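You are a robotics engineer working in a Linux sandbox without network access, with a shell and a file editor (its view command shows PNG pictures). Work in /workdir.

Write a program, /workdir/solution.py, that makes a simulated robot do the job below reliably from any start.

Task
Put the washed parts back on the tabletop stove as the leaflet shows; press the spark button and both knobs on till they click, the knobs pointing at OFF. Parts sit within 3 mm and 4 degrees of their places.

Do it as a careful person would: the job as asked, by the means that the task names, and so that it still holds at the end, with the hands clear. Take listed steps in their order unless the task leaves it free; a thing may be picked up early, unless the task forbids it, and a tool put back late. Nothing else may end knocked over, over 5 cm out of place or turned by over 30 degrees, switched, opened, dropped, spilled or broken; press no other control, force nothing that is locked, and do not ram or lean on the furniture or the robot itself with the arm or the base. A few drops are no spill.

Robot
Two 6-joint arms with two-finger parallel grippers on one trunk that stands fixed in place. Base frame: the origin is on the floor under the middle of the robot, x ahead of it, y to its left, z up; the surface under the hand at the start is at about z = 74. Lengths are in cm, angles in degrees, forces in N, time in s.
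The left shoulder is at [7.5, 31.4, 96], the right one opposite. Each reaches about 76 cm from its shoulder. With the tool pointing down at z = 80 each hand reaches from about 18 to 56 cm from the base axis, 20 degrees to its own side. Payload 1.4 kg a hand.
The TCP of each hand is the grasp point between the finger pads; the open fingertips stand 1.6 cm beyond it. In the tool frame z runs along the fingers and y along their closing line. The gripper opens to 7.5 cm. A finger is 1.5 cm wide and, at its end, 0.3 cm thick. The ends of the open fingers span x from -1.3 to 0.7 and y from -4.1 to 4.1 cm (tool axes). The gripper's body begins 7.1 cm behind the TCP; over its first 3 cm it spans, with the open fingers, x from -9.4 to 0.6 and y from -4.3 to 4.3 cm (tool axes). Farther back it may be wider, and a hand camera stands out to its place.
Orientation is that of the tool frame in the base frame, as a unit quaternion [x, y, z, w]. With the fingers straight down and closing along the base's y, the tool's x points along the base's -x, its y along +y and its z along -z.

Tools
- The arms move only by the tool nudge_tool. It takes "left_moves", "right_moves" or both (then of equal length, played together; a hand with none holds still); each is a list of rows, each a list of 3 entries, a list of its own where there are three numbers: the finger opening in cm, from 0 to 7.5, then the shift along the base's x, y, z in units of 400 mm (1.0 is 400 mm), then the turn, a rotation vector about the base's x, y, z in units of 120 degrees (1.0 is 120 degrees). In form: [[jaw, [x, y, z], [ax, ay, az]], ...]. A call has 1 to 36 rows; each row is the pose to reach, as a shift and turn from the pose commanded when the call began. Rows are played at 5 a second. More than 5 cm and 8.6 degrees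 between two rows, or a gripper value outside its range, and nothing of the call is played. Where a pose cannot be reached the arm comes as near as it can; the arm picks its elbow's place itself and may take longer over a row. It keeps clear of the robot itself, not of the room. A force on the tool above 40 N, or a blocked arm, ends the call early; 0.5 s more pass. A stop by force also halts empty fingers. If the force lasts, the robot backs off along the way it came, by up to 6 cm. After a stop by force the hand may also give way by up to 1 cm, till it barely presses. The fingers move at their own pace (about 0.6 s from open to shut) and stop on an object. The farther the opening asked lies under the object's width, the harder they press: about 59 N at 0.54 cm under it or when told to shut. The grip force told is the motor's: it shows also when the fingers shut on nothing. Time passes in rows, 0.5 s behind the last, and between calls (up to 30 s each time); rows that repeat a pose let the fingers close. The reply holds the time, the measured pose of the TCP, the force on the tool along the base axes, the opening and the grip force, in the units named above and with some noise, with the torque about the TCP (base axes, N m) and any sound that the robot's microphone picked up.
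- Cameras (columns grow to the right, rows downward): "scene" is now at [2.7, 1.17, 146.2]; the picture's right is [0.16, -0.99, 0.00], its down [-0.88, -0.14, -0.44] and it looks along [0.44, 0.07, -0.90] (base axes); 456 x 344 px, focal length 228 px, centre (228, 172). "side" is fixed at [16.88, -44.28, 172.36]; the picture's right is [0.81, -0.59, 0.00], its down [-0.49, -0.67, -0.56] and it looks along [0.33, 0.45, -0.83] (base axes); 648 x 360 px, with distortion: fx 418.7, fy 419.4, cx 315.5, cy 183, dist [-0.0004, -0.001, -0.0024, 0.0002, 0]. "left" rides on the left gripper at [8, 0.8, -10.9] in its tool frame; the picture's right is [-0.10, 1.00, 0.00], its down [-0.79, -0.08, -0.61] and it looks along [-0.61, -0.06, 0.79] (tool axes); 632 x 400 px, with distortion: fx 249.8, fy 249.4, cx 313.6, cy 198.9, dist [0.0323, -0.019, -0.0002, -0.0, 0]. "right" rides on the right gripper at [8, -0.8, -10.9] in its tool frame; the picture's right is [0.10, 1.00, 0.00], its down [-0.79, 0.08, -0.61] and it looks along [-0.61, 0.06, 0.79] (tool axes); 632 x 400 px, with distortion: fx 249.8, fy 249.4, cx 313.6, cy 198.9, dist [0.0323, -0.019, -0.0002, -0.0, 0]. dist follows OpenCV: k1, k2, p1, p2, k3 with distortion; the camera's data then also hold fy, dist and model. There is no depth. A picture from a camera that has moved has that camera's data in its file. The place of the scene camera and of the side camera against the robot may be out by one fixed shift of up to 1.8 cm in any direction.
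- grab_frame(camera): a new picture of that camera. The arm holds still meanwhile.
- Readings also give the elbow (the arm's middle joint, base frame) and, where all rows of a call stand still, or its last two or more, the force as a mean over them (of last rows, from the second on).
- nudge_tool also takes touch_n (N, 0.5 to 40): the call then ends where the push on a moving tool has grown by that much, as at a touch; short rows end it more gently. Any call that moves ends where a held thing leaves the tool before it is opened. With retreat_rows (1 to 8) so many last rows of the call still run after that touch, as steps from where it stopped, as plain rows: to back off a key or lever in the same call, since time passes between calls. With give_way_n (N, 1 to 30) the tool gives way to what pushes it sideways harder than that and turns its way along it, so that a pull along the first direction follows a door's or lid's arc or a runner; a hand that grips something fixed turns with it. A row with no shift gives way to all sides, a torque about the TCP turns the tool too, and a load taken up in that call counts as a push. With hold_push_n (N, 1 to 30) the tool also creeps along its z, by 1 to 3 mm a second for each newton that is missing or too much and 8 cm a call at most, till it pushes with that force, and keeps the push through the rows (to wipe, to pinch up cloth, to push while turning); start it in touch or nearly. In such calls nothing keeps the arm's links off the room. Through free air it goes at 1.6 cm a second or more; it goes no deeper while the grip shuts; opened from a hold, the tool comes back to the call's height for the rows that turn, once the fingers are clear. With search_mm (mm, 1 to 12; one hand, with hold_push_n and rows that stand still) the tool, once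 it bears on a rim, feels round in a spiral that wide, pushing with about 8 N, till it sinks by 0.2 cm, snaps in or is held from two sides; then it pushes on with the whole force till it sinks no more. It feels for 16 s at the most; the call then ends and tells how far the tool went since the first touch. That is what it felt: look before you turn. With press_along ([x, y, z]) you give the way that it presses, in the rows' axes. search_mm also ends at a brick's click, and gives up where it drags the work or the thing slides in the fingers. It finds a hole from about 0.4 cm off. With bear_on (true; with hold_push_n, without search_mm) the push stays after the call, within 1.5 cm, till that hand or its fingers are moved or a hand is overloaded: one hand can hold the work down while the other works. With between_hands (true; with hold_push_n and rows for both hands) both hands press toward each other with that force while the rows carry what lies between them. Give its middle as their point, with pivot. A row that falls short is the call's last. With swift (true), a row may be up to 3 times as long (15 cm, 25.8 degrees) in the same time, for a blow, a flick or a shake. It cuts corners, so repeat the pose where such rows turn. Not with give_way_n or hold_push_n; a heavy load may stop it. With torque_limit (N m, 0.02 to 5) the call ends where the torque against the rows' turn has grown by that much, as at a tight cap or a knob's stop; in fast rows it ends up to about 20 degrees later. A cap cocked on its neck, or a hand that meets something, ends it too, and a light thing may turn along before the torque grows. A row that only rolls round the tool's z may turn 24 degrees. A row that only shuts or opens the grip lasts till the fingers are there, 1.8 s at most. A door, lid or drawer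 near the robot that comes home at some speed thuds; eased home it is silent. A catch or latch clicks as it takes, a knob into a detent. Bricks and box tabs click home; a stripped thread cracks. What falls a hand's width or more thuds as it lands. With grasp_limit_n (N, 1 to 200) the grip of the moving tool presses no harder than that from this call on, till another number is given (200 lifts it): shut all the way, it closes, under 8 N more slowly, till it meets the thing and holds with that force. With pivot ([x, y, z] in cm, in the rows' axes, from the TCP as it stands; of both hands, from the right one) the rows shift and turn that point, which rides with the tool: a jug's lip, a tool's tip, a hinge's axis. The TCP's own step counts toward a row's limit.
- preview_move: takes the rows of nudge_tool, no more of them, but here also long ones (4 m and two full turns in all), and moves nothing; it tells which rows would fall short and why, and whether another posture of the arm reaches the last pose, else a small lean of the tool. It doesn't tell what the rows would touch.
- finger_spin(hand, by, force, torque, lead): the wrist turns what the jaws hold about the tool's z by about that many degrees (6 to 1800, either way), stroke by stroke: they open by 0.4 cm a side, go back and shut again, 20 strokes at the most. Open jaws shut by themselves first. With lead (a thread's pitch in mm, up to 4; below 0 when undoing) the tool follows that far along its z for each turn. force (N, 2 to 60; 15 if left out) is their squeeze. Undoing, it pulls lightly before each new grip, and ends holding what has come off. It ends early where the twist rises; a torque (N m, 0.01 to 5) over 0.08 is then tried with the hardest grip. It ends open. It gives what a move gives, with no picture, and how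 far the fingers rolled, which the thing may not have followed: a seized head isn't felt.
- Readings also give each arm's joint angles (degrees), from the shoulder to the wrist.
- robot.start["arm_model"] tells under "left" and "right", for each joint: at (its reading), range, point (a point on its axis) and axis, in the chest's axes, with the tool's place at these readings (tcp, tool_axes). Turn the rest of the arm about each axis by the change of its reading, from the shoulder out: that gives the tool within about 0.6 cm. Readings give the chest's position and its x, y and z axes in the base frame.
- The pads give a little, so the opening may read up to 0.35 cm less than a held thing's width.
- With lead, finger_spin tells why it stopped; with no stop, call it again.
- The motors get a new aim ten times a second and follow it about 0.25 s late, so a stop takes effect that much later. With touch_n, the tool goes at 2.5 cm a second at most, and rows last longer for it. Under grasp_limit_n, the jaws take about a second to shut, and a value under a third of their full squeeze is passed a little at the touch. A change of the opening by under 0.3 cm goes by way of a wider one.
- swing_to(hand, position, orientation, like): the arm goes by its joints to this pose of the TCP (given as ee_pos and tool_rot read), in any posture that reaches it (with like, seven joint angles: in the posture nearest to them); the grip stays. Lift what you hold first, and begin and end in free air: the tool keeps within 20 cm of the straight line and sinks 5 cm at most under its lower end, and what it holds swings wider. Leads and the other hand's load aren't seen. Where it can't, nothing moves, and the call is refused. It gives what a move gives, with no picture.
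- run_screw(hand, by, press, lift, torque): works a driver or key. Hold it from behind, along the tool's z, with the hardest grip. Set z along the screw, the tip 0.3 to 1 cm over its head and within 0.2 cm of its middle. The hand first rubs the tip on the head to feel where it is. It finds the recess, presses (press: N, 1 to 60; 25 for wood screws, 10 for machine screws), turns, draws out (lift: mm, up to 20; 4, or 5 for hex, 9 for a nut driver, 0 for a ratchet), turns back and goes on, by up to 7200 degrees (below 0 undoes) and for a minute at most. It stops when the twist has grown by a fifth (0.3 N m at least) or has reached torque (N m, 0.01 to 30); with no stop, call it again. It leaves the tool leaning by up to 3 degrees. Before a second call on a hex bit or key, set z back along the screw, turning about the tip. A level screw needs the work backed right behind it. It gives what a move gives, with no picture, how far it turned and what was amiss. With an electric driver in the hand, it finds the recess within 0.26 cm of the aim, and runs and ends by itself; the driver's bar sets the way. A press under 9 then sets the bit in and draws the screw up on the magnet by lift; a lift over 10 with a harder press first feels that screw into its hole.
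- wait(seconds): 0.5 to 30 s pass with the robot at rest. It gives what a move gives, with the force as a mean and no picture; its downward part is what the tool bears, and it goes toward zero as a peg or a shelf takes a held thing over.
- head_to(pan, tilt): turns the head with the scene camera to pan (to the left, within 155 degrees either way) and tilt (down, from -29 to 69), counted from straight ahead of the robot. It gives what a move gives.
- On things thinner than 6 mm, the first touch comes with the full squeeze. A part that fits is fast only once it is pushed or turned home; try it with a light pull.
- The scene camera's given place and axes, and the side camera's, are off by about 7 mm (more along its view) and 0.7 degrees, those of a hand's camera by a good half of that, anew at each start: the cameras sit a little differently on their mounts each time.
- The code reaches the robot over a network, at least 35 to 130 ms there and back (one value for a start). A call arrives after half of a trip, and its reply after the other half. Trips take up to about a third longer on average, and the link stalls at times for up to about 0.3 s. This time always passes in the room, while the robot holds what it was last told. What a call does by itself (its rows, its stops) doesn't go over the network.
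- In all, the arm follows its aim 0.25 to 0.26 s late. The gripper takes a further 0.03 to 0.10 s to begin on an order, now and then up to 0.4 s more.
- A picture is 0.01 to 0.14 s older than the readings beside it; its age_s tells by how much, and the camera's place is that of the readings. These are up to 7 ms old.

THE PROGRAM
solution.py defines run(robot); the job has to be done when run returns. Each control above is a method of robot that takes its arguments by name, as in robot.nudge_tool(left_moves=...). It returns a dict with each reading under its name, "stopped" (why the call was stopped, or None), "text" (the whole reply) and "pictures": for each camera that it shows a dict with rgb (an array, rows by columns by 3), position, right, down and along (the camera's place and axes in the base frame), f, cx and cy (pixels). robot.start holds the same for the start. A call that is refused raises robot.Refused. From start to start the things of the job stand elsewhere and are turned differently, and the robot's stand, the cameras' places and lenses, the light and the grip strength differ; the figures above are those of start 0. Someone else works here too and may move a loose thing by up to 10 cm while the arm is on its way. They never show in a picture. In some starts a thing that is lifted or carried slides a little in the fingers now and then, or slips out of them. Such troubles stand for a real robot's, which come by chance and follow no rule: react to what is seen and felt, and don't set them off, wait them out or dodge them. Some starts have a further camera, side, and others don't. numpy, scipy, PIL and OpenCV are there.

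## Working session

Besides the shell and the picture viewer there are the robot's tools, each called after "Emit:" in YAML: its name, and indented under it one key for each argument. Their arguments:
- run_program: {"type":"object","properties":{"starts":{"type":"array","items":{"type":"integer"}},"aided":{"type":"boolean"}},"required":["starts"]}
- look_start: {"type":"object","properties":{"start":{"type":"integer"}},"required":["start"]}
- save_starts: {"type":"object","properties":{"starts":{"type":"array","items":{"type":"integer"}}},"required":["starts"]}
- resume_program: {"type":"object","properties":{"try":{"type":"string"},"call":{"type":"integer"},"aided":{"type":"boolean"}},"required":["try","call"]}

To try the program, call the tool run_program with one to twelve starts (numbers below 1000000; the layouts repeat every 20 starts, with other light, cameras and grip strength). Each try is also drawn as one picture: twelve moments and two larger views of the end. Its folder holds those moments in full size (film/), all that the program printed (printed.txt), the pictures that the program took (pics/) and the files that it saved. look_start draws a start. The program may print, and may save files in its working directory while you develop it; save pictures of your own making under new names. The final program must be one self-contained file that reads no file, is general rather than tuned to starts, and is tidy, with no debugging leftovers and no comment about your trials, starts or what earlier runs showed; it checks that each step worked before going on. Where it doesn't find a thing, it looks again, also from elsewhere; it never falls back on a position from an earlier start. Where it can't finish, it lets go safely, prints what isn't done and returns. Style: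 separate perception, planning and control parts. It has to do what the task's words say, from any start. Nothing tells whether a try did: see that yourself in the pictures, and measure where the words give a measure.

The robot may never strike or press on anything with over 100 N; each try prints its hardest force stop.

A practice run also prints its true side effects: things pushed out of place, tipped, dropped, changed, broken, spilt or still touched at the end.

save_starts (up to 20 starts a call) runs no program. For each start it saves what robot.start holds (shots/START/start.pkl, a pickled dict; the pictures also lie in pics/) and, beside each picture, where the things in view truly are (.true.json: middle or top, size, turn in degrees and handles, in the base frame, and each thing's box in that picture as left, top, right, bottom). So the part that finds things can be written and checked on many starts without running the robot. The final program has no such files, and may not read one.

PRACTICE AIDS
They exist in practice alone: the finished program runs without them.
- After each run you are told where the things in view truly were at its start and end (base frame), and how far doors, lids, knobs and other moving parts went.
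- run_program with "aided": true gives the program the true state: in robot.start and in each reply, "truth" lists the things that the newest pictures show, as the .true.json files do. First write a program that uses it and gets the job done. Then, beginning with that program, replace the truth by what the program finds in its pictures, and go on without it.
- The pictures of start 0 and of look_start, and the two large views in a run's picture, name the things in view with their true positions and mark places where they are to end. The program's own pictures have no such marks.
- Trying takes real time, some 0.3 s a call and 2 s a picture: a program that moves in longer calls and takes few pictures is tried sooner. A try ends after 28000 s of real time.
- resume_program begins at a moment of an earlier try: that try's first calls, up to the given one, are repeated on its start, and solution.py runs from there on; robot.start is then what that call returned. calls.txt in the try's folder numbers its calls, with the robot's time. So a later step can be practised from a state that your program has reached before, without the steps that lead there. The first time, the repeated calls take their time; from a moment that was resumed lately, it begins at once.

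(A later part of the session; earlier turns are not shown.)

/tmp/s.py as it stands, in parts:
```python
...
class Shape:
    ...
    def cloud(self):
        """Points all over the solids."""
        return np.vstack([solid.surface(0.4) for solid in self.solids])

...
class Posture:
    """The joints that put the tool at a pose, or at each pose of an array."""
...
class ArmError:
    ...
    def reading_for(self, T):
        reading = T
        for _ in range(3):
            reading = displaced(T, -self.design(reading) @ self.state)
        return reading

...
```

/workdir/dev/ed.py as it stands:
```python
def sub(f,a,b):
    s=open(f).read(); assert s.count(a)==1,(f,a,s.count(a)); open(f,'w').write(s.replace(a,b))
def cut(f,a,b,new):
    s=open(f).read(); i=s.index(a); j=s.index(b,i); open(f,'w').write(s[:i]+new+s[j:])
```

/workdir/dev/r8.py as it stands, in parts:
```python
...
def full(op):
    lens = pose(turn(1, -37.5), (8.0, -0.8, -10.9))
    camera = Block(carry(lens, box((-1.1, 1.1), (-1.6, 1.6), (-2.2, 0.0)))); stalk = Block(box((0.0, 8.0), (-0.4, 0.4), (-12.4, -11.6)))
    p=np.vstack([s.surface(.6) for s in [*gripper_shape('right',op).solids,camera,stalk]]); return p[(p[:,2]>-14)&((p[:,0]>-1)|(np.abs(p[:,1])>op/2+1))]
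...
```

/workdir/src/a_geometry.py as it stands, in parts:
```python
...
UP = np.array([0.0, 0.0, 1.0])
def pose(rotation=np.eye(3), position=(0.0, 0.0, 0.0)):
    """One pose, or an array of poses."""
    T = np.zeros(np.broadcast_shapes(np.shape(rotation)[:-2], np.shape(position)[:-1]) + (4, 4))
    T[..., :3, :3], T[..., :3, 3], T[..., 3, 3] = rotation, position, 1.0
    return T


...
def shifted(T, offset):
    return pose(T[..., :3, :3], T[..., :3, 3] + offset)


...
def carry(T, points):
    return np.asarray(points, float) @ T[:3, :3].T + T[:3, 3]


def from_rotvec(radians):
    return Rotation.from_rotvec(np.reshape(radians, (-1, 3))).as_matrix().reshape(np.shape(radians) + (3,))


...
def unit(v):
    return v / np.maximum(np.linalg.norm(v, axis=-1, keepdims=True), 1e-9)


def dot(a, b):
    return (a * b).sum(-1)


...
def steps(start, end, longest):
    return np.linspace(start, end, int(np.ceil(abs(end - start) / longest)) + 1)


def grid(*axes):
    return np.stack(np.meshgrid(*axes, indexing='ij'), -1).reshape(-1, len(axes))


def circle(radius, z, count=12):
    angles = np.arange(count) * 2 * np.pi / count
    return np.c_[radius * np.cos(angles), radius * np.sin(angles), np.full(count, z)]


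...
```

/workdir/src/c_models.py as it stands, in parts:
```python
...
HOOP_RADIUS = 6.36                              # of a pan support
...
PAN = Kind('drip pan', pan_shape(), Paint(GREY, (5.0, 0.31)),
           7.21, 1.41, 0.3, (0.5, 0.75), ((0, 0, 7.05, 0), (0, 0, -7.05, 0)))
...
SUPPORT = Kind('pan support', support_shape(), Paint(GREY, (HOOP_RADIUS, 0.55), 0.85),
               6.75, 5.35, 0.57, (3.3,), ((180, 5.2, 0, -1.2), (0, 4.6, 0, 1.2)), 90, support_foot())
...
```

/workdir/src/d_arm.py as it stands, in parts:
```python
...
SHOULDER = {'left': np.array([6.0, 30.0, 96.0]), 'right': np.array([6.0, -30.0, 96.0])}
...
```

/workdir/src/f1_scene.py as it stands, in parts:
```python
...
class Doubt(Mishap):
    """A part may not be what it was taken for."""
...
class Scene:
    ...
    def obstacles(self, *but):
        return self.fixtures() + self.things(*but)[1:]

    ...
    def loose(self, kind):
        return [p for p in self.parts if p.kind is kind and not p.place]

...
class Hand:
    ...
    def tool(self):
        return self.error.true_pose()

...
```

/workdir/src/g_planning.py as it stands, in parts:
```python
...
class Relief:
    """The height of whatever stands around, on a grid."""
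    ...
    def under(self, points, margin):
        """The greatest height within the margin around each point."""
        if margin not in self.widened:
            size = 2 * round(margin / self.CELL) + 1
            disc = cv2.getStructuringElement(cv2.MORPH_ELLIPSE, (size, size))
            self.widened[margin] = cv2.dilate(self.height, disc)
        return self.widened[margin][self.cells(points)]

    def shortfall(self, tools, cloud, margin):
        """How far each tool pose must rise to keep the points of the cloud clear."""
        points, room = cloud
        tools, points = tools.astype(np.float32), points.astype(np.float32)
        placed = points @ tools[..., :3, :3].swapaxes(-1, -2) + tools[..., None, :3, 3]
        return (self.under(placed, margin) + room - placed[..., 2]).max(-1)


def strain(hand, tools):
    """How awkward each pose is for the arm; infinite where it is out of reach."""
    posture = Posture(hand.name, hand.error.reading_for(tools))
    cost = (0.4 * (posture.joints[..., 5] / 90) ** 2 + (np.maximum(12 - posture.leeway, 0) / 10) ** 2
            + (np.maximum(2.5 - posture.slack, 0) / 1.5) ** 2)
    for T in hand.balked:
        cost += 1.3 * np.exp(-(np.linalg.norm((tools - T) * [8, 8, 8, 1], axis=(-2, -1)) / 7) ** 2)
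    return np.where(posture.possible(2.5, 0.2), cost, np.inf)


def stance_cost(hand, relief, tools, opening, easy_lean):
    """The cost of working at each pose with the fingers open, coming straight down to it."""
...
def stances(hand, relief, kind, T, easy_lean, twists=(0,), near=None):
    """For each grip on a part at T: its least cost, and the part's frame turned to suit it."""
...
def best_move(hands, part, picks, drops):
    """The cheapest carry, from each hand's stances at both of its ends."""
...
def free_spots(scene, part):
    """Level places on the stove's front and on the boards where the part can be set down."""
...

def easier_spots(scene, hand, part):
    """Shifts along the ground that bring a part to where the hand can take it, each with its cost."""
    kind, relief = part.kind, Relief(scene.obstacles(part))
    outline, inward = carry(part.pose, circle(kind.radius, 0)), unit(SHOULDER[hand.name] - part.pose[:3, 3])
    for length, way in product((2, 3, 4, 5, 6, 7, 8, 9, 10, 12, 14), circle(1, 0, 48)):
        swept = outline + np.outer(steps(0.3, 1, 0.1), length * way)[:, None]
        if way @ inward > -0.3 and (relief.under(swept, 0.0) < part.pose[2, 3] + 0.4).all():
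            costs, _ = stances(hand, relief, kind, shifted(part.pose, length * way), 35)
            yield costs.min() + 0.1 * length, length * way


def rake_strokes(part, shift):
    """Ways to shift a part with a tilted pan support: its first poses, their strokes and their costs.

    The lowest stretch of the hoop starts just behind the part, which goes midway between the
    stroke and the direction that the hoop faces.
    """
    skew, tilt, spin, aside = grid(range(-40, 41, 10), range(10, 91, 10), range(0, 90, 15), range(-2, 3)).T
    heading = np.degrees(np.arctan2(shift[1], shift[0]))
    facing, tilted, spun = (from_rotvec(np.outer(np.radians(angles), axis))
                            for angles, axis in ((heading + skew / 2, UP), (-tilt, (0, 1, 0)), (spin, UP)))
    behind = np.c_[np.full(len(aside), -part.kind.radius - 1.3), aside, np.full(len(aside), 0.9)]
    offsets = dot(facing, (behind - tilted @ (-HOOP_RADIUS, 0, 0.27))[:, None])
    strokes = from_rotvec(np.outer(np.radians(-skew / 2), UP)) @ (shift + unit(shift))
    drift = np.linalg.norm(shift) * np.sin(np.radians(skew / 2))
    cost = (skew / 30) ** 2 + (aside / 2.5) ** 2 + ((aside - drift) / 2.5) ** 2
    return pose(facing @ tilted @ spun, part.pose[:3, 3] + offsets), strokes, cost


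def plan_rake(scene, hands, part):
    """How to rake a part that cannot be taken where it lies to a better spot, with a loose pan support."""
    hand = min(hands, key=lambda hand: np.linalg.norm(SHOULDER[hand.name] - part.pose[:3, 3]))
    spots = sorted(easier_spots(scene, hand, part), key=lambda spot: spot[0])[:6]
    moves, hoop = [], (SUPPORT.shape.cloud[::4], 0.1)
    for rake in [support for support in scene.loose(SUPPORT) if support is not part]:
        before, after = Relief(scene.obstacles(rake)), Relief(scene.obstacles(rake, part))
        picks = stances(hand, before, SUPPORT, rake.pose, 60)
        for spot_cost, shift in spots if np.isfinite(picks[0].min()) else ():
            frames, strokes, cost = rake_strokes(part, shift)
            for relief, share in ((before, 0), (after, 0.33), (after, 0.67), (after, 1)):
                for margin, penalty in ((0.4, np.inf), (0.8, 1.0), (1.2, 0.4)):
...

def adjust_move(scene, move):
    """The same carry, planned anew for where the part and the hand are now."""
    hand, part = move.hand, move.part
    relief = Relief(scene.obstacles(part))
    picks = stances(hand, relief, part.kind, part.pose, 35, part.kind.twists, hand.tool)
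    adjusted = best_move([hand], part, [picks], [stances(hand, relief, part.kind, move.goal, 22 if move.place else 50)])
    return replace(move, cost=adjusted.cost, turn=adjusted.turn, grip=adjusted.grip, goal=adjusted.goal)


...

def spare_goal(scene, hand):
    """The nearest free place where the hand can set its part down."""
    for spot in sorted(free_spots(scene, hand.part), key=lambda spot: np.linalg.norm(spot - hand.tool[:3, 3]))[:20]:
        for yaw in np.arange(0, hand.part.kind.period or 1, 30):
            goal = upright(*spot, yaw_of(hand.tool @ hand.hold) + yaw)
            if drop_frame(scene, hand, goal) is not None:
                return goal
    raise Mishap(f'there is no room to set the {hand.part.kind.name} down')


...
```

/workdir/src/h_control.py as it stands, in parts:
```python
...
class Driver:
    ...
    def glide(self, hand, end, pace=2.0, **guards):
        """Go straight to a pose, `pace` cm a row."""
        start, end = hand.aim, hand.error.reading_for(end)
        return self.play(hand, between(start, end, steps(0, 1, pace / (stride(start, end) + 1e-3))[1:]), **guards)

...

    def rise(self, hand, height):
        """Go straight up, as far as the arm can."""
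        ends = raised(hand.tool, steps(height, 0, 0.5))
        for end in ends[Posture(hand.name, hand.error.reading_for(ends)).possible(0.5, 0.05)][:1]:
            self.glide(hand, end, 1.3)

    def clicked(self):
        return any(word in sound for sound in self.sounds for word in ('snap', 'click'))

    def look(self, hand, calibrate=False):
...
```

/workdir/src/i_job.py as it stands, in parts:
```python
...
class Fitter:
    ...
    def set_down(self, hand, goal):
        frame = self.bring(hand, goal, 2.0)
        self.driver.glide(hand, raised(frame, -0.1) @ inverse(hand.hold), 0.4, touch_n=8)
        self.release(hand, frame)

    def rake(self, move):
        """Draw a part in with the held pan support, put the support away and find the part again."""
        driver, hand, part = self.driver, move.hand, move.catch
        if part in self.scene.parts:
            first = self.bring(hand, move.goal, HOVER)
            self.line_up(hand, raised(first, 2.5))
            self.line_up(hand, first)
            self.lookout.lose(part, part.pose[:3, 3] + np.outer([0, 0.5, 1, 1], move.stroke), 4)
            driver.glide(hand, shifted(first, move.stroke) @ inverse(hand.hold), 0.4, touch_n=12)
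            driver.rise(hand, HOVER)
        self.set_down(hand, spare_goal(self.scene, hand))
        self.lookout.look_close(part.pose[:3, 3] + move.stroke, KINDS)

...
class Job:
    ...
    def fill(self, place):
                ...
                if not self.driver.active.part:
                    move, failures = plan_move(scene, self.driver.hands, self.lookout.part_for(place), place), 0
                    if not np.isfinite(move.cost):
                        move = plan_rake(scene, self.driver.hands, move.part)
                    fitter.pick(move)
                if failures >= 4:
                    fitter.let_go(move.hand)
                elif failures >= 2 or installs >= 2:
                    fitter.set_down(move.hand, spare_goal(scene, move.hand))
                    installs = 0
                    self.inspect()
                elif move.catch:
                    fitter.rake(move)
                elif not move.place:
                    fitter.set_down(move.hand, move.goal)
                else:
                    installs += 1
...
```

```bash
cd /workdir && grep -n "^def steps" -A6 src/a_geometry.py; grep -n "^def grid" -A5 src/a_geometry.py; grep -n "^def shifted" -A8 src/a_geometry.py; cat dev/plan0.py; python - <<'E'
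exec(open('dev/ed.py').read())
f='src/g_planning.py'
sub(f,"posture.possible(2.5, 0.2), cost","posture.possible(2.5, 0.65), cost")
cut(f,"def easier_spots(","def adjust_move(",'''def easier_spots(scene, hand, part):
    """Shifts along the ground that bring a part to where the hand can take it, each with its cost."""
    kind, relief = part.kind, Relief(scene.obstacles(part))
    outline, inward = carry(part.pose, circle(kind.radius, 0)), unit(SHOULDER[hand.name] - part.pose[:3, 3])
    for length, way in product((*range(2, 10), *range(10, 25, 2)), circle(1, 0, 48)):
        swept = outline + np.outer(steps(1.5, length, 0.7), way)[:, None]
        if way @ inward > -0.3 and (relief.under(swept, 0.0) < part.pose[2, 3] + 0.4).all():
            costs, _ = stances(hand, relief, kind, shifted(part.pose, length * way), 35)
            yield costs.min() + 0.1 * length, length * way


def rake_strokes(part, shift, before, after):
    """Ways to shift a part with a tilted pan support: its first poses, their strokes and their costs.

    The lowest stretch of the hoop starts just behind the part, or inside the rim of a pan. The part
    goes midway between the stroke and the direction that the hoop faces.
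    """
    skew, tilt, spin, aside = grid(range(-40, 41, 10), range(10, 91, 10), range(0, 90, 15), range(-2, 3)).T
    heading = np.degrees(np.arctan2(shift[1], shift[0]))
    facing, tilted, spun = (from_rotvec(np.outer(np.radians(angles), axis))
                            for angles, axis in ((heading + skew / 2, UP), (-tilt, (0, 1, 0)), (spin, UP)))
    ahead = part.kind.radius - 2.8 if part.kind is PAN else -part.kind.radius - 1.3
    lowest = np.c_[np.full(len(aside), ahead), aside, np.full(len(aside), 0.9)]
    offsets = dot(facing, (lowest - tilted @ (-HOOP_RADIUS, 0, 0.27))[:, None])
    frames = pose(facing @ tilted @ spun, part.pose[:3, 3] + offsets)
    strokes = from_rotvec(np.outer(np.radians(-skew / 2), UP)) @ (shift + 1.5 * unit(shift))
    drift = np.linalg.norm(shift) * np.sin(np.radians(skew / 2))
    cost = (skew / 30) ** 2 + (aside / 2.5) ** 2 + ((aside - drift) / 2.5) ** 2
    for margin, penalty in ((0.4, np.inf), (0.8, 2.0), (1.2, 0.8)):
        shortfalls = [(after if share else before).shortfall(shifted(frames, share * strokes),
                                                             (SUPPORT.shape.cloud[::4], 0.1), margin)
                      for share in steps(0, 1, 0.125)]
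        cost += np.where(np.max(shortfalls, 0) > 0, penalty, 0)
    return [(frames[i], strokes[i], cost[i]) for i in np.argsort(cost)[:150] if np.isfinite(cost[i])]


def plan_rake(scene, hands, part):
    """How to rake a part that cannot be taken where it lies to a better spot, with a loose pan support."""
    hand = min(hands, key=lambda hand: np.linalg.norm(SHOULDER[hand.name] - part.pose[:3, 3]))
    spots = sorted((spot for spot in easier_spots(scene, hand, part) if np.isfinite(spot[0])), key=lambda s: s[0])
    moves = []
    for rake in [support for support in scene.loose(SUPPORT) if support is not part]:
        before, after = Relief(scene.obstacles(rake)), Relief(scene.obstacles(rake, part))
        picks = stances(hand, before, SUPPORT, rake.pose, 60)
        for tried, (spot_cost, shift) in enumerate(spots[:40] if np.isfinite(picks[0].min()) else ()):
            if moves and tried >= 8:
                break
            for frame, stroke, cost in rake_strokes(part, shift, before, after):
                move = best_move([hand], rake, [picks], [stances(hand, before, SUPPORT, frame, 60)])
                tools = shifted(move.goal, np.outer(steps(0.25, 1, 0.25), stroke)) @ move.grip
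                move.cost += spot_cost + cost + stance_cost(hand, after, tools, SUPPORT.opening, 60).max()
                if np.isfinite(move.cost):
                    moves.append(replace(move, catch=part, stroke=stroke))
    if not moves:
        raise Doubt(part, f'the {part.kind.name} is out of reach')
    return min(moves, key=lambda move: move.cost)


''')
sub(f,'''def spare_goal(scene, hand):
    """The nearest free place where the hand can set its part down."""
    for spot in sorted(free_spots(scene, hand.part), key=lambda spot: np.linalg.norm(spot - hand.tool[:3, 3]))[:20]:
''','''def spare_goal(scene, hand, near):
    """The free place nearest to a point where the hand can set its part down."""
    for spot in sorted(free_spots(scene, hand.part), key=lambda spot: np.linalg.norm(spot - near))[:20]:
''')
f='src/i_job.py'
sub(f,"        self.set_down(hand, spare_goal(self.scene, hand))\n","        self.set_down(hand, spare_goal(self.scene, hand, SHOULDER[hand.name]))\n")
sub(f,"fitter.set_down(move.hand, spare_goal(scene, move.hand))","fitter.set_down(move.hand, spare_goal(scene, move.hand, move.hand.tool[:3, 3]))")
f='src/h_control.py'
cut(f,"    def rise(self, hand, height):","    def clicked(self):",'''    def rise(self, hand, height):
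        """Go up as far as the arm can, and a little inward if it is too straight for that."""
        lift, pull = grid(steps(height, 0, 0.5), steps(0, 2, 0.1)).T
        ends = shifted(hand.tool, np.outer(lift, UP) - np.outer(pull, Posture(hand.name, hand.tool).out))
        possible = Posture(hand.name, hand.error.reading_for(ends)).possible(0.5, 0.4)
        if possible.any():
            self.glide(hand, ends[possible][(lift - 3 * pull)[possible].argmax()], 1.3)

''')
E
(OMP_NUM_THREADS=1 python dev/plan0.py 0 1 2 3 4 5 6 7 8 9 > /tmp/p1.txt 2>&1 &) ; OMP_NUM_THREADS=1 timeout 550 python dev/plan0.py 10 11 12 13 14 15 16 17 18 19 > /tmp/p2.txt 2>&1; sleep 20; cat /tmp/p1.txt /tmp/p2.txt | cut -c1-260
```

```text
105:def steps(start, end, longest):
106-    return np.linspace(start, end, int(np.ceil(abs(end - start) / longest)) + 1)
107-
108-
109-def grid(*axes):
110-    return np.stack(np.meshgrid(*axes, indexing='ij'), -1).reshape(-1, len(axes))
111-
109:def grid(*axes):
110-    return np.stack(np.meshgrid(*axes, indexing='ij'), -1).reshape(-1, len(axes))
111-
112-
113-def circle(radius, z, count=12):
114-    angles = np.arange(count) * 2 * np.pi / count
41:def shifted(T, offset):
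42-    return pose(T[..., :3, :3], T[..., :3, 3] + offset)
43-
44-
45-def raised(T, height):
46-    return shifted(T, np.multiply.outer(height, UP))
47-
48-
49-def inverse(T):
exec(open('/workdir/dev/ba.py').read()); exec(open('/workdir/dev/aid.py').read())
import time,json
for n in map(int,sys.argv[1:] or range(20)):
    s=pickle.load(open(f'shots/{n}/start.pkl','rb')); T=json.load(open(f'shots/{n}/pics/000_scene.true.json'))['things']
    sc=Scene(); seed(sc,T); hands=[Hand(h,s,s['pictures'][h]) for h in HANDS]
    for h in hands: h.error.follow(pose(pointing(0),(25,48 if h.name=='left' else -48,100)))
    print('layout',n,len(sc.parts)); t=time.time(); line=[]
    for place in PLACES:
        ps=[p for p in sc.parts if p.kind is place.kind and not p.place]
        if not ps: line.append(place.name+' MISSING'); continue
        part=min(ps,key=lambda p:gap_between(p.pose,sc.goal(place))); txt=place.name.replace('burner ','').replace('left ','L').replace('right ','R')[:12]+':'
        for k in range(3):
            m=plan_move(sc,hands,part,place)
            if not np.isfinite(m.cost): txt+=' NONE'; part.place=place; part.pose=sc.goal(place); break
            h=m.hand; lean=lambda T:np.degrees(np.arccos(-T[2,2]))
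            txt+=' %s%.0f/%.1f'%(h.name[0],lean(m.pick),m.cost)+('t%.0f'%yaw_of(m.turn) if part.kind is KNOB else '')
            try:
                h.width=part.kind.opening
                route(sc,h,raised(m.pick,HOVER)); h.error.follow(h.error.reading_for(m.pick)); h.width=part.kind.width
                h.part=part; h.hold=inverse(m.grip); e=m.goal@m.grip
                route(sc,h,raised(e,HOVER))
            except Mishap: txt+=' NOROUTE'
            h.error.follow(h.error.reading_for(m.goal@m.grip)); h.part=None; part.pose=m.goal
            if m.place: part.place=place; break
            txt+='>(%.0f,%.0f,%.0f)'%tuple(m.goal[:3,3])
        line.append(txt)
    print('  '+' | '.join(line),'%.1fs'%(time.time()-t),flush=True)
layout 0 13
  Ldrip pan: l5/0.3 | Rdrip pan: r14/2.4 | Llarge head: l20/1.2 | Rsmall head: r33/5.1>(54,-15,75) r20/1.2 | Llarge flame: r9/2.4>(36,8,81) l0/0.0 | Rsmall flame: l15/0.7 | Llarge cap: l5/0.1 | Rsmall cap: r20/1.7 | Lpan support: l0/0.1 | Rpan support: r10/0.7
layout 1 13
  Ldrip pan: l5/0.2 | Rdrip pan: r6/0.5 | Llarge head: l15/0.7 | Rsmall head: r25/1.8 | Llarge flame: r40/4.4>(33,13,81) l0/0.0 | Rsmall flame: l5/0.1 | Llarge cap: l0/0.0 | Rsmall cap: l20/1.2 | Lpan support: l0/0.1 | Rpan support: r11/0.9 | Lstove knob: l0/0
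layout 2 13
  Ldrip pan: l5/0.2 | Rdrip pan: r5/0.1 | Llarge head: l20/1.2 | Rsmall head: r40/4.7 | Llarge flame: r0/2.5>(38,-2,81) l10/0.3 | Rsmall flame: l30/2.6 | Llarge cap: l10/0.3 | Rsmall cap: r15/0.7 | Lpan support: l0/0.1 | Rpan support: r5/0.2 | Lstove knob: l5/
layout 3 13
  Ldrip pan: l0/0.7 | Rdrip pan: r5/1.3 | Llarge head: l20/1.6 | Rsmall head: r50/5.5>(38,4,81) l10/0.3 | Llarge flame: r10/2.6>(38,4,81) l5/0.1 | Rsmall flame: l10/0.5 | Llarge cap: l5/0.1 | Rsmall cap: r30/3.4 | Lpan support: l0/0.2 | Rpan support: r25/1.9 |
layout 4 13
  Ldrip pan: l5/0.1 | Rdrip pan: r5/0.2 | Llarge head: l20/1.2 | Rsmall head: r15/0.9 | Llarge flame: r10/2.7>(35,7,81) l5/0.1 | Rsmall flame: l25/2.0 | Llarge cap: l5/0.1 | Rsmall cap: r10/0.3 | Lpan support: l0/0.1 | Rpan support: r0/0.1 | Lstove knob: l5/2.
layout 5 13
  Ldrip pan: l0/0.9 | Rdrip pan: r25/1.9 | Llarge head: l30/2.6 | Rsmall head: r35/4.0 | Llarge flame: r15/3.2>(42,3,81) l15/0.7 | Rsmall flame: l30/2.7 | Llarge cap: l15/0.7 | Rsmall cap: r25/2.4 | Lpan support: l5/0.2 | Rpan support: r15/1.3 | Lstove knob: l
layout 6 13
  Ldrip pan: l5/0.3 | Rdrip pan: r10/0.6 | Llarge head: l20/1.2 | Rsmall head: r25/1.8 | Llarge flame: r15/2.9>(38,8,81) l5/0.1 | Rsmall flame: l15/1.0 | Llarge cap: l5/0.1 | Rsmall cap: r48/6.8 | Lpan support: l0/0.1 | Rpan support: r15/1.1 | Lstove knob: l0/
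layout 7 13
  Ldrip pan: l0/0.0 | Rdrip pan: r4/0.7 | Llarge head: l10/0.3 | Rsmall head: r15/0.7 | Llarge flame: r5/2.3>(32,3,81) l0/0.0 | Rsmall flame: l15/0.6 | Llarge cap: l0/0.0 | Rsmall cap: r15/1.0 | Lpan support: l0/0.1 | Rpan support: r5/0.2 | Lstove knob: l5/3.3
layout 8 13
  Ldrip pan: l0/0.0 | Rdrip pan: r6/0.5 | Llarge head: l10/0.3 | Rsmall head: r20/1.2 | Llarge flame: r0/2.2>(32,3,81) l0/0.0 | Rsmall flame: l15/0.6 | Llarge cap: l0/0.0 | Rsmall cap: r10/0.4 | Lpan support: l0/0.1 | Rpan support: r0/0.3 | Lstove knob: l10/3.
layout 9 13
  Ldrip pan: l5/0.1 | Rdrip pan: r2/0.7 | Llarge head: l20/1.2 | Rsmall head: r45/5.2>(57,-29,75) r15/0.6 | Llarge flame: r0/2.6>(37,-2,81) l10/0.3 | Rsmall flame: l30/2.6 | Llarge cap: l10/0.3 | Rsmall cap: r15/0.7 | Lpan support: l0/0.1 | Rpan support: r3/0.
layout 10 13
  Ldrip pan: l5/1.3 | Rdrip pan: r45/5.7>(57,-33,75) r0/0.9 | Llarge head: l30/3.4 | Rsmall head: NONE | Llarge flame: r15/3.3>(43,3,81) l15/0.7 | Rsmall flame: l30/2.9 | Llarge cap: l15/1.0 | Rsmall cap: r30/2.6 | Lpan support: l5/0.3 | Rpan support: r20/1.3 
layout 11 13
  Ldrip pan: l0/0.0 | Rdrip pan: r5/0.4 | Llarge head: l10/0.3 | Rsmall head: r10/0.4 | Llarge flame: r5/2.3>(32,3,81) l0/0.0 | Rsmall flame: l15/0.6 | Llarge cap: l0/0.0 | Rsmall cap: r20/1.5 | Lpan support: l0/0.1 | Rpan support: r0/0.3 | Lstove knob: l15/3.
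layout 12 13
  Ldrip pan: l30/2.7 | Rdrip pan: r30/3.5 | Llarge head: l35/3.6 | Rsmall head: r40/4.6 | Llarge flame: r20/3.4>(42,4,81) l10/0.5 | Rsmall flame: l20/1.3 | Llarge cap: l15/0.7 | Rsmall cap: l25/1.8 | Lpan support: l5/0.2 | Rpan support: r26/2.9 | Lstove knob: 
layout 13 13
  Ldrip pan: l0/0.0 | Rdrip pan: r0/0.0 | Llarge head: l0/0.0 | Rsmall head: r15/0.7 | Llarge flame: r25/2.1 | Rsmall flame: l15/0.6 | Llarge cap: l0/0.0 | Rsmall cap: r15/2.1 | Lpan support: l5/0.1 | Rpan support: r5/0.1 | Lstove knob: l5/0.9t0 | Rstove knob:
layout 14 13
  Ldrip pan: l5/0.2 | Rdrip pan: r5/0.3 | Llarge head: l20/1.2 | Rsmall head: r34/4.9>(57,-20,75) r20/1.2 | Llarge flame: r5/2.6>(38,3,81) l5/0.1 | Rsmall flame: l25/1.8 | Llarge cap: l5/0.1 | Rsmall cap: r20/1.2 | Lpan support: l0/0.1 | Rpan support: r10/0.4 
layout 15 13
  Ldrip pan: l5/0.2 | Rdrip pan: r5/0.2 | Llarge head: l20/1.2 | Rsmall head: r40/4.6 | Llarge flame: r5/2.3>(38,3,81) l5/0.1 | Rsmall flame: l25/1.8 | Llarge cap: l5/0.1 | Rsmall cap: r20/1.2 | Lpan support: l0/0.1 | Rpan support: r10/0.5 | Lstove knob: l5/3.
layout 16 13
  Ldrip pan: l0/0.9 | Rdrip pan: r15/1.0 | Llarge head: l30/2.6 | Rsmall head: r30/2.9 | Llarge flame: r50/9.1>(43,3,81) l15/0.7 | Rsmall flame: l30/2.9 | Llarge cap: l15/0.8 | Rsmall cap: r30/2.6 | Lpan support: l5/0.2 | Rpan support: r20/1.3 | Lstove knob: l
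layout 17 13
  Ldrip pan: l5/0.4 | Rdrip pan: r18/1.6 | Llarge head: l20/1.2 | Rsmall head: r48/5.6>(38,-2,81) l15/0.7 | Llarge flame: r15/2.6>(38,8,81) l5/0.1 | Rsmall flame: l15/1.0 | Llarge cap: l5/0.1 | Rsmall cap: l20/1.2 | Lpan support: l0/0.1 | Rpan support: r15/1.0
layout 18 13
  Ldrip pan: l0/0.0 | Rdrip pan: r5/0.5 | Llarge head: l10/0.3 | Rsmall head: r25/2.3 | Llarge flame: r0/2.7>(32,3,81) l0/0.0 | Rsmall flame: l15/0.6 | Llarge cap: l0/0.0 | Rsmall cap: r10/0.4 | Lpan support: l0/0.1 | Rpan support: r5/0.1 | Lstove knob: l10/3.
layout 19 13
  Ldrip pan: l0/0.1 | Rdrip pan: r7/0.4 | Llarge head: l10/0.3 | Rsmall head: r40/4.6 | Llarge flame: r5/2.3>(32,8,81) l0/0.0 | Rsmall flame: l10/0.3 | Llarge cap: l5/0.6 | Rsmall cap: r20/1.2 | Lpan support: l0/0.1 | Rpan support: r5/0.6 | Lstove knob: l2/2.6
```

```bash
cd /workdir && ls && wc -l src/*.py && cat dev/r10.py && cat dev/st8.py && cat dev/r11.py
```

```text
dev
dev.txt
pics
runs
shots
solution.py
src
start0
v
   122 src/a_geometry.py
   181 src/b_shapes.py
   268 src/c_models.py
   128 src/d_arm.py
   269 src/e_vision.py
   233 src/f1_scene.py
   156 src/f2_search.py
   359 src/g_planning.py
   111 src/h_control.py
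   419 src/i_job.py
  2246 total
exec(open('/workdir/dev/r9.py').read().split('cl=gripper')[0].replace("n=pickle","n0=n=pickle"))
import json
n=10; rng=np.random.default_rng(int(sys.argv[1]))
s=pickle.load(open(f'shots/{n}/start.pkl','rb')); T0=json.load(open(f'shots/{n}/pics/000_scene.true.json'))['things']
for rep in range(int(sys.argv[2])):
    sc=Scene(); seed(sc,T0); sc.leaflets=[inverse(LF)]; hands=[Hand(h,s,s['pictures'][h]) for h in HANDS]
    for h in hands:
        h.error.follow(pose(pointing(0),(25,48 if h.name=='left' else -48,100))); h.error.state[:6]+=rng.normal(size=6)*[1,1,1,3,3,3]; h.error.state[9:12]+=rng.normal(size=3)*.3
    part=[p for p in sc.parts if p.kind is SMALL_HEAD][0]; part.pose=shifted(part.pose,rng.normal(size=3)*[.2,.2,.1])
    if len(sys.argv)>3: part.pose[:2,3]=list(map(float,sys.argv[3:5]))
    for p in sc.parts:
        if p.kind in (PAN,LARGE_HEAD): p.pose=sc.goal([q for q in PLACES if q.kind is p.kind][int(p.pose[1,3]<0 and p.kind is PAN)]); p.place=True
    t=time.time()
    print('direct %.1f'%plan_move(sc,hands,part,PLACES[3]).cost,end=' ')
    try: m=plan_rake(sc,hands,part)
    except Mishap as e: print(e); continue
    h=m.hand; T=m.goal@m.grip; P=Posture(h.name,h.error.reading_for(T)); nrm=m.goal[:3,2]
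    print(h.name,m.stroke.round(1),'%.0fs cost %.1f tilt %.0f face %.0f pick %.0f lean %.0f slack %.1f'%(time.time()-t,m.cost,lean_of(m.goal),np.degrees(np.arctan2(-nrm[1],-nrm[0])),180-lean_of(m.pick),180-lean_of(T),P.slack),P.joints.round(0),T[:3,3].round(1),m.goal[:3,3].round(1))
    print('    clear',[round(float(sdf3(carry(shifted(m.goal,m.stroke*u),SUPPORT.shape.cloud)).min()),1) for u in (0,.25,.5,.75,1)],[round(float(sdf3(carry(shifted(T,m.stroke*u),gripper_cloud(h.name,.5)[0])).min()),1) for u in (0,.5,1)])
    h.error.follow(h.error.reading_for(raised(m.pick,2.5))); h.part=m.part; h.hold=inverse(m.grip); h.width=.57
    try: legs=route(sc,h,raised(T,HOVER)); print('    route ok',legs[1][:,2,3].max().round(1))
    except Mishap as e: print('   ',e)
"""scene and hands from a log"""
exec(open('/workdir/dev/s44.py').read().split("if __name__")[0])
def state(run,k):
    L=pickle.load(open(f'/workdir/runs/{run}/log.pkl','rb')); v,sc,n=load_view(L,k)
    hands=[]
    for h in HANDS:
        p=dict(next(d['pictures'][h] for d in L[1:4] if h in d['pictures'])); p['rgb']=cv2.imdecode(p['rgb'],1)
        H=Hand(h,L[0],p); hands.append(H)
        for j in range(k+1):
            m=L[j].get('note')
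            if m and m['hand']==h:
                q=L[j]['pictures'][h]; V=pose(np.c_[q['right'],q['down'],q['along']],q['position']); H.mount=m['mount']
                H.error.follow(V@inverse(H.stated_mount)); d=H.error.design(H.error.reading); P=H.error.covariance
                G=P@d.T@np.linalg.inv(d@P@d.T+np.diag(spread(.1,.05)**2)); H.error.state=H.error.state+G@(displacement(m['tool'],H.error.reading)-d@H.error.state); H.error.covariance=P-G@d@P
        H.aim=H.error.reading
    return L,sc,hands
exec(open('/workdir/dev/st8.py').read())
L,sc,hands=state('025_start50',191); hand=hands[1]
sc.parts=[p for p in sc.parts if p.kind is not SMALL_HEAD]
part=Part(SMALL_HEAD,upright(72,-10,74),SMALL_HEAD.doubt(1,.1)); sc.parts.append(part)
rake=[p for p in sc.loose(SUPPORT) if p.pose[1,3]<0][0]; rake.pose=upright(41.4,-34.5,74.6,0)
print(sc.leaflets[0].round(2))
rel=Relief(sc.obstacles(part))
print('     ',' '.join('%5.0f'%y for y in range(-6,-36,-2)))
for x in (69,70,71,72,73,74):
    print(x,'  ',' '.join('%5.1f'%stances(hand,rel,SMALL_HEAD,upright(x,y,74),35)[0].min() for y in range(-6,-36,-2)))
before, after = Relief(sc.obstacles(rake)), Relief(sc.obstacles(rake, part)); hoop=(SUPPORT.shape.cloud[::4], 0.1)
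picks = stances(hand, before, SUPPORT, rake.pose, 60)
for c,shift in sorted(easier_spots(sc,hand,part),key=lambda s:s[0])[:8]:
    frames, strokes, cost = rake_strokes(part, shift); n=[]
    for relief, share in ((before, 0), (after, 0.33), (after, 0.67), (after, 1)):
        cost += np.where(relief.shortfall(shifted(frames, share * strokes), hoop, 0.4) > 0, np.inf, 0); n.append(np.isfinite(cost).sum())
    ok=[]
    for i in np.argsort(cost)[:min(n[-1],150)]:
        d=stances(hand, before, SUPPORT, frames[i], 60); ok.append((np.isfinite(d[0].min()),np.isfinite((d[0]+picks[0]).min())))
    print(round(c,1),shift.round(1),n,np.sum(ok,0))
```

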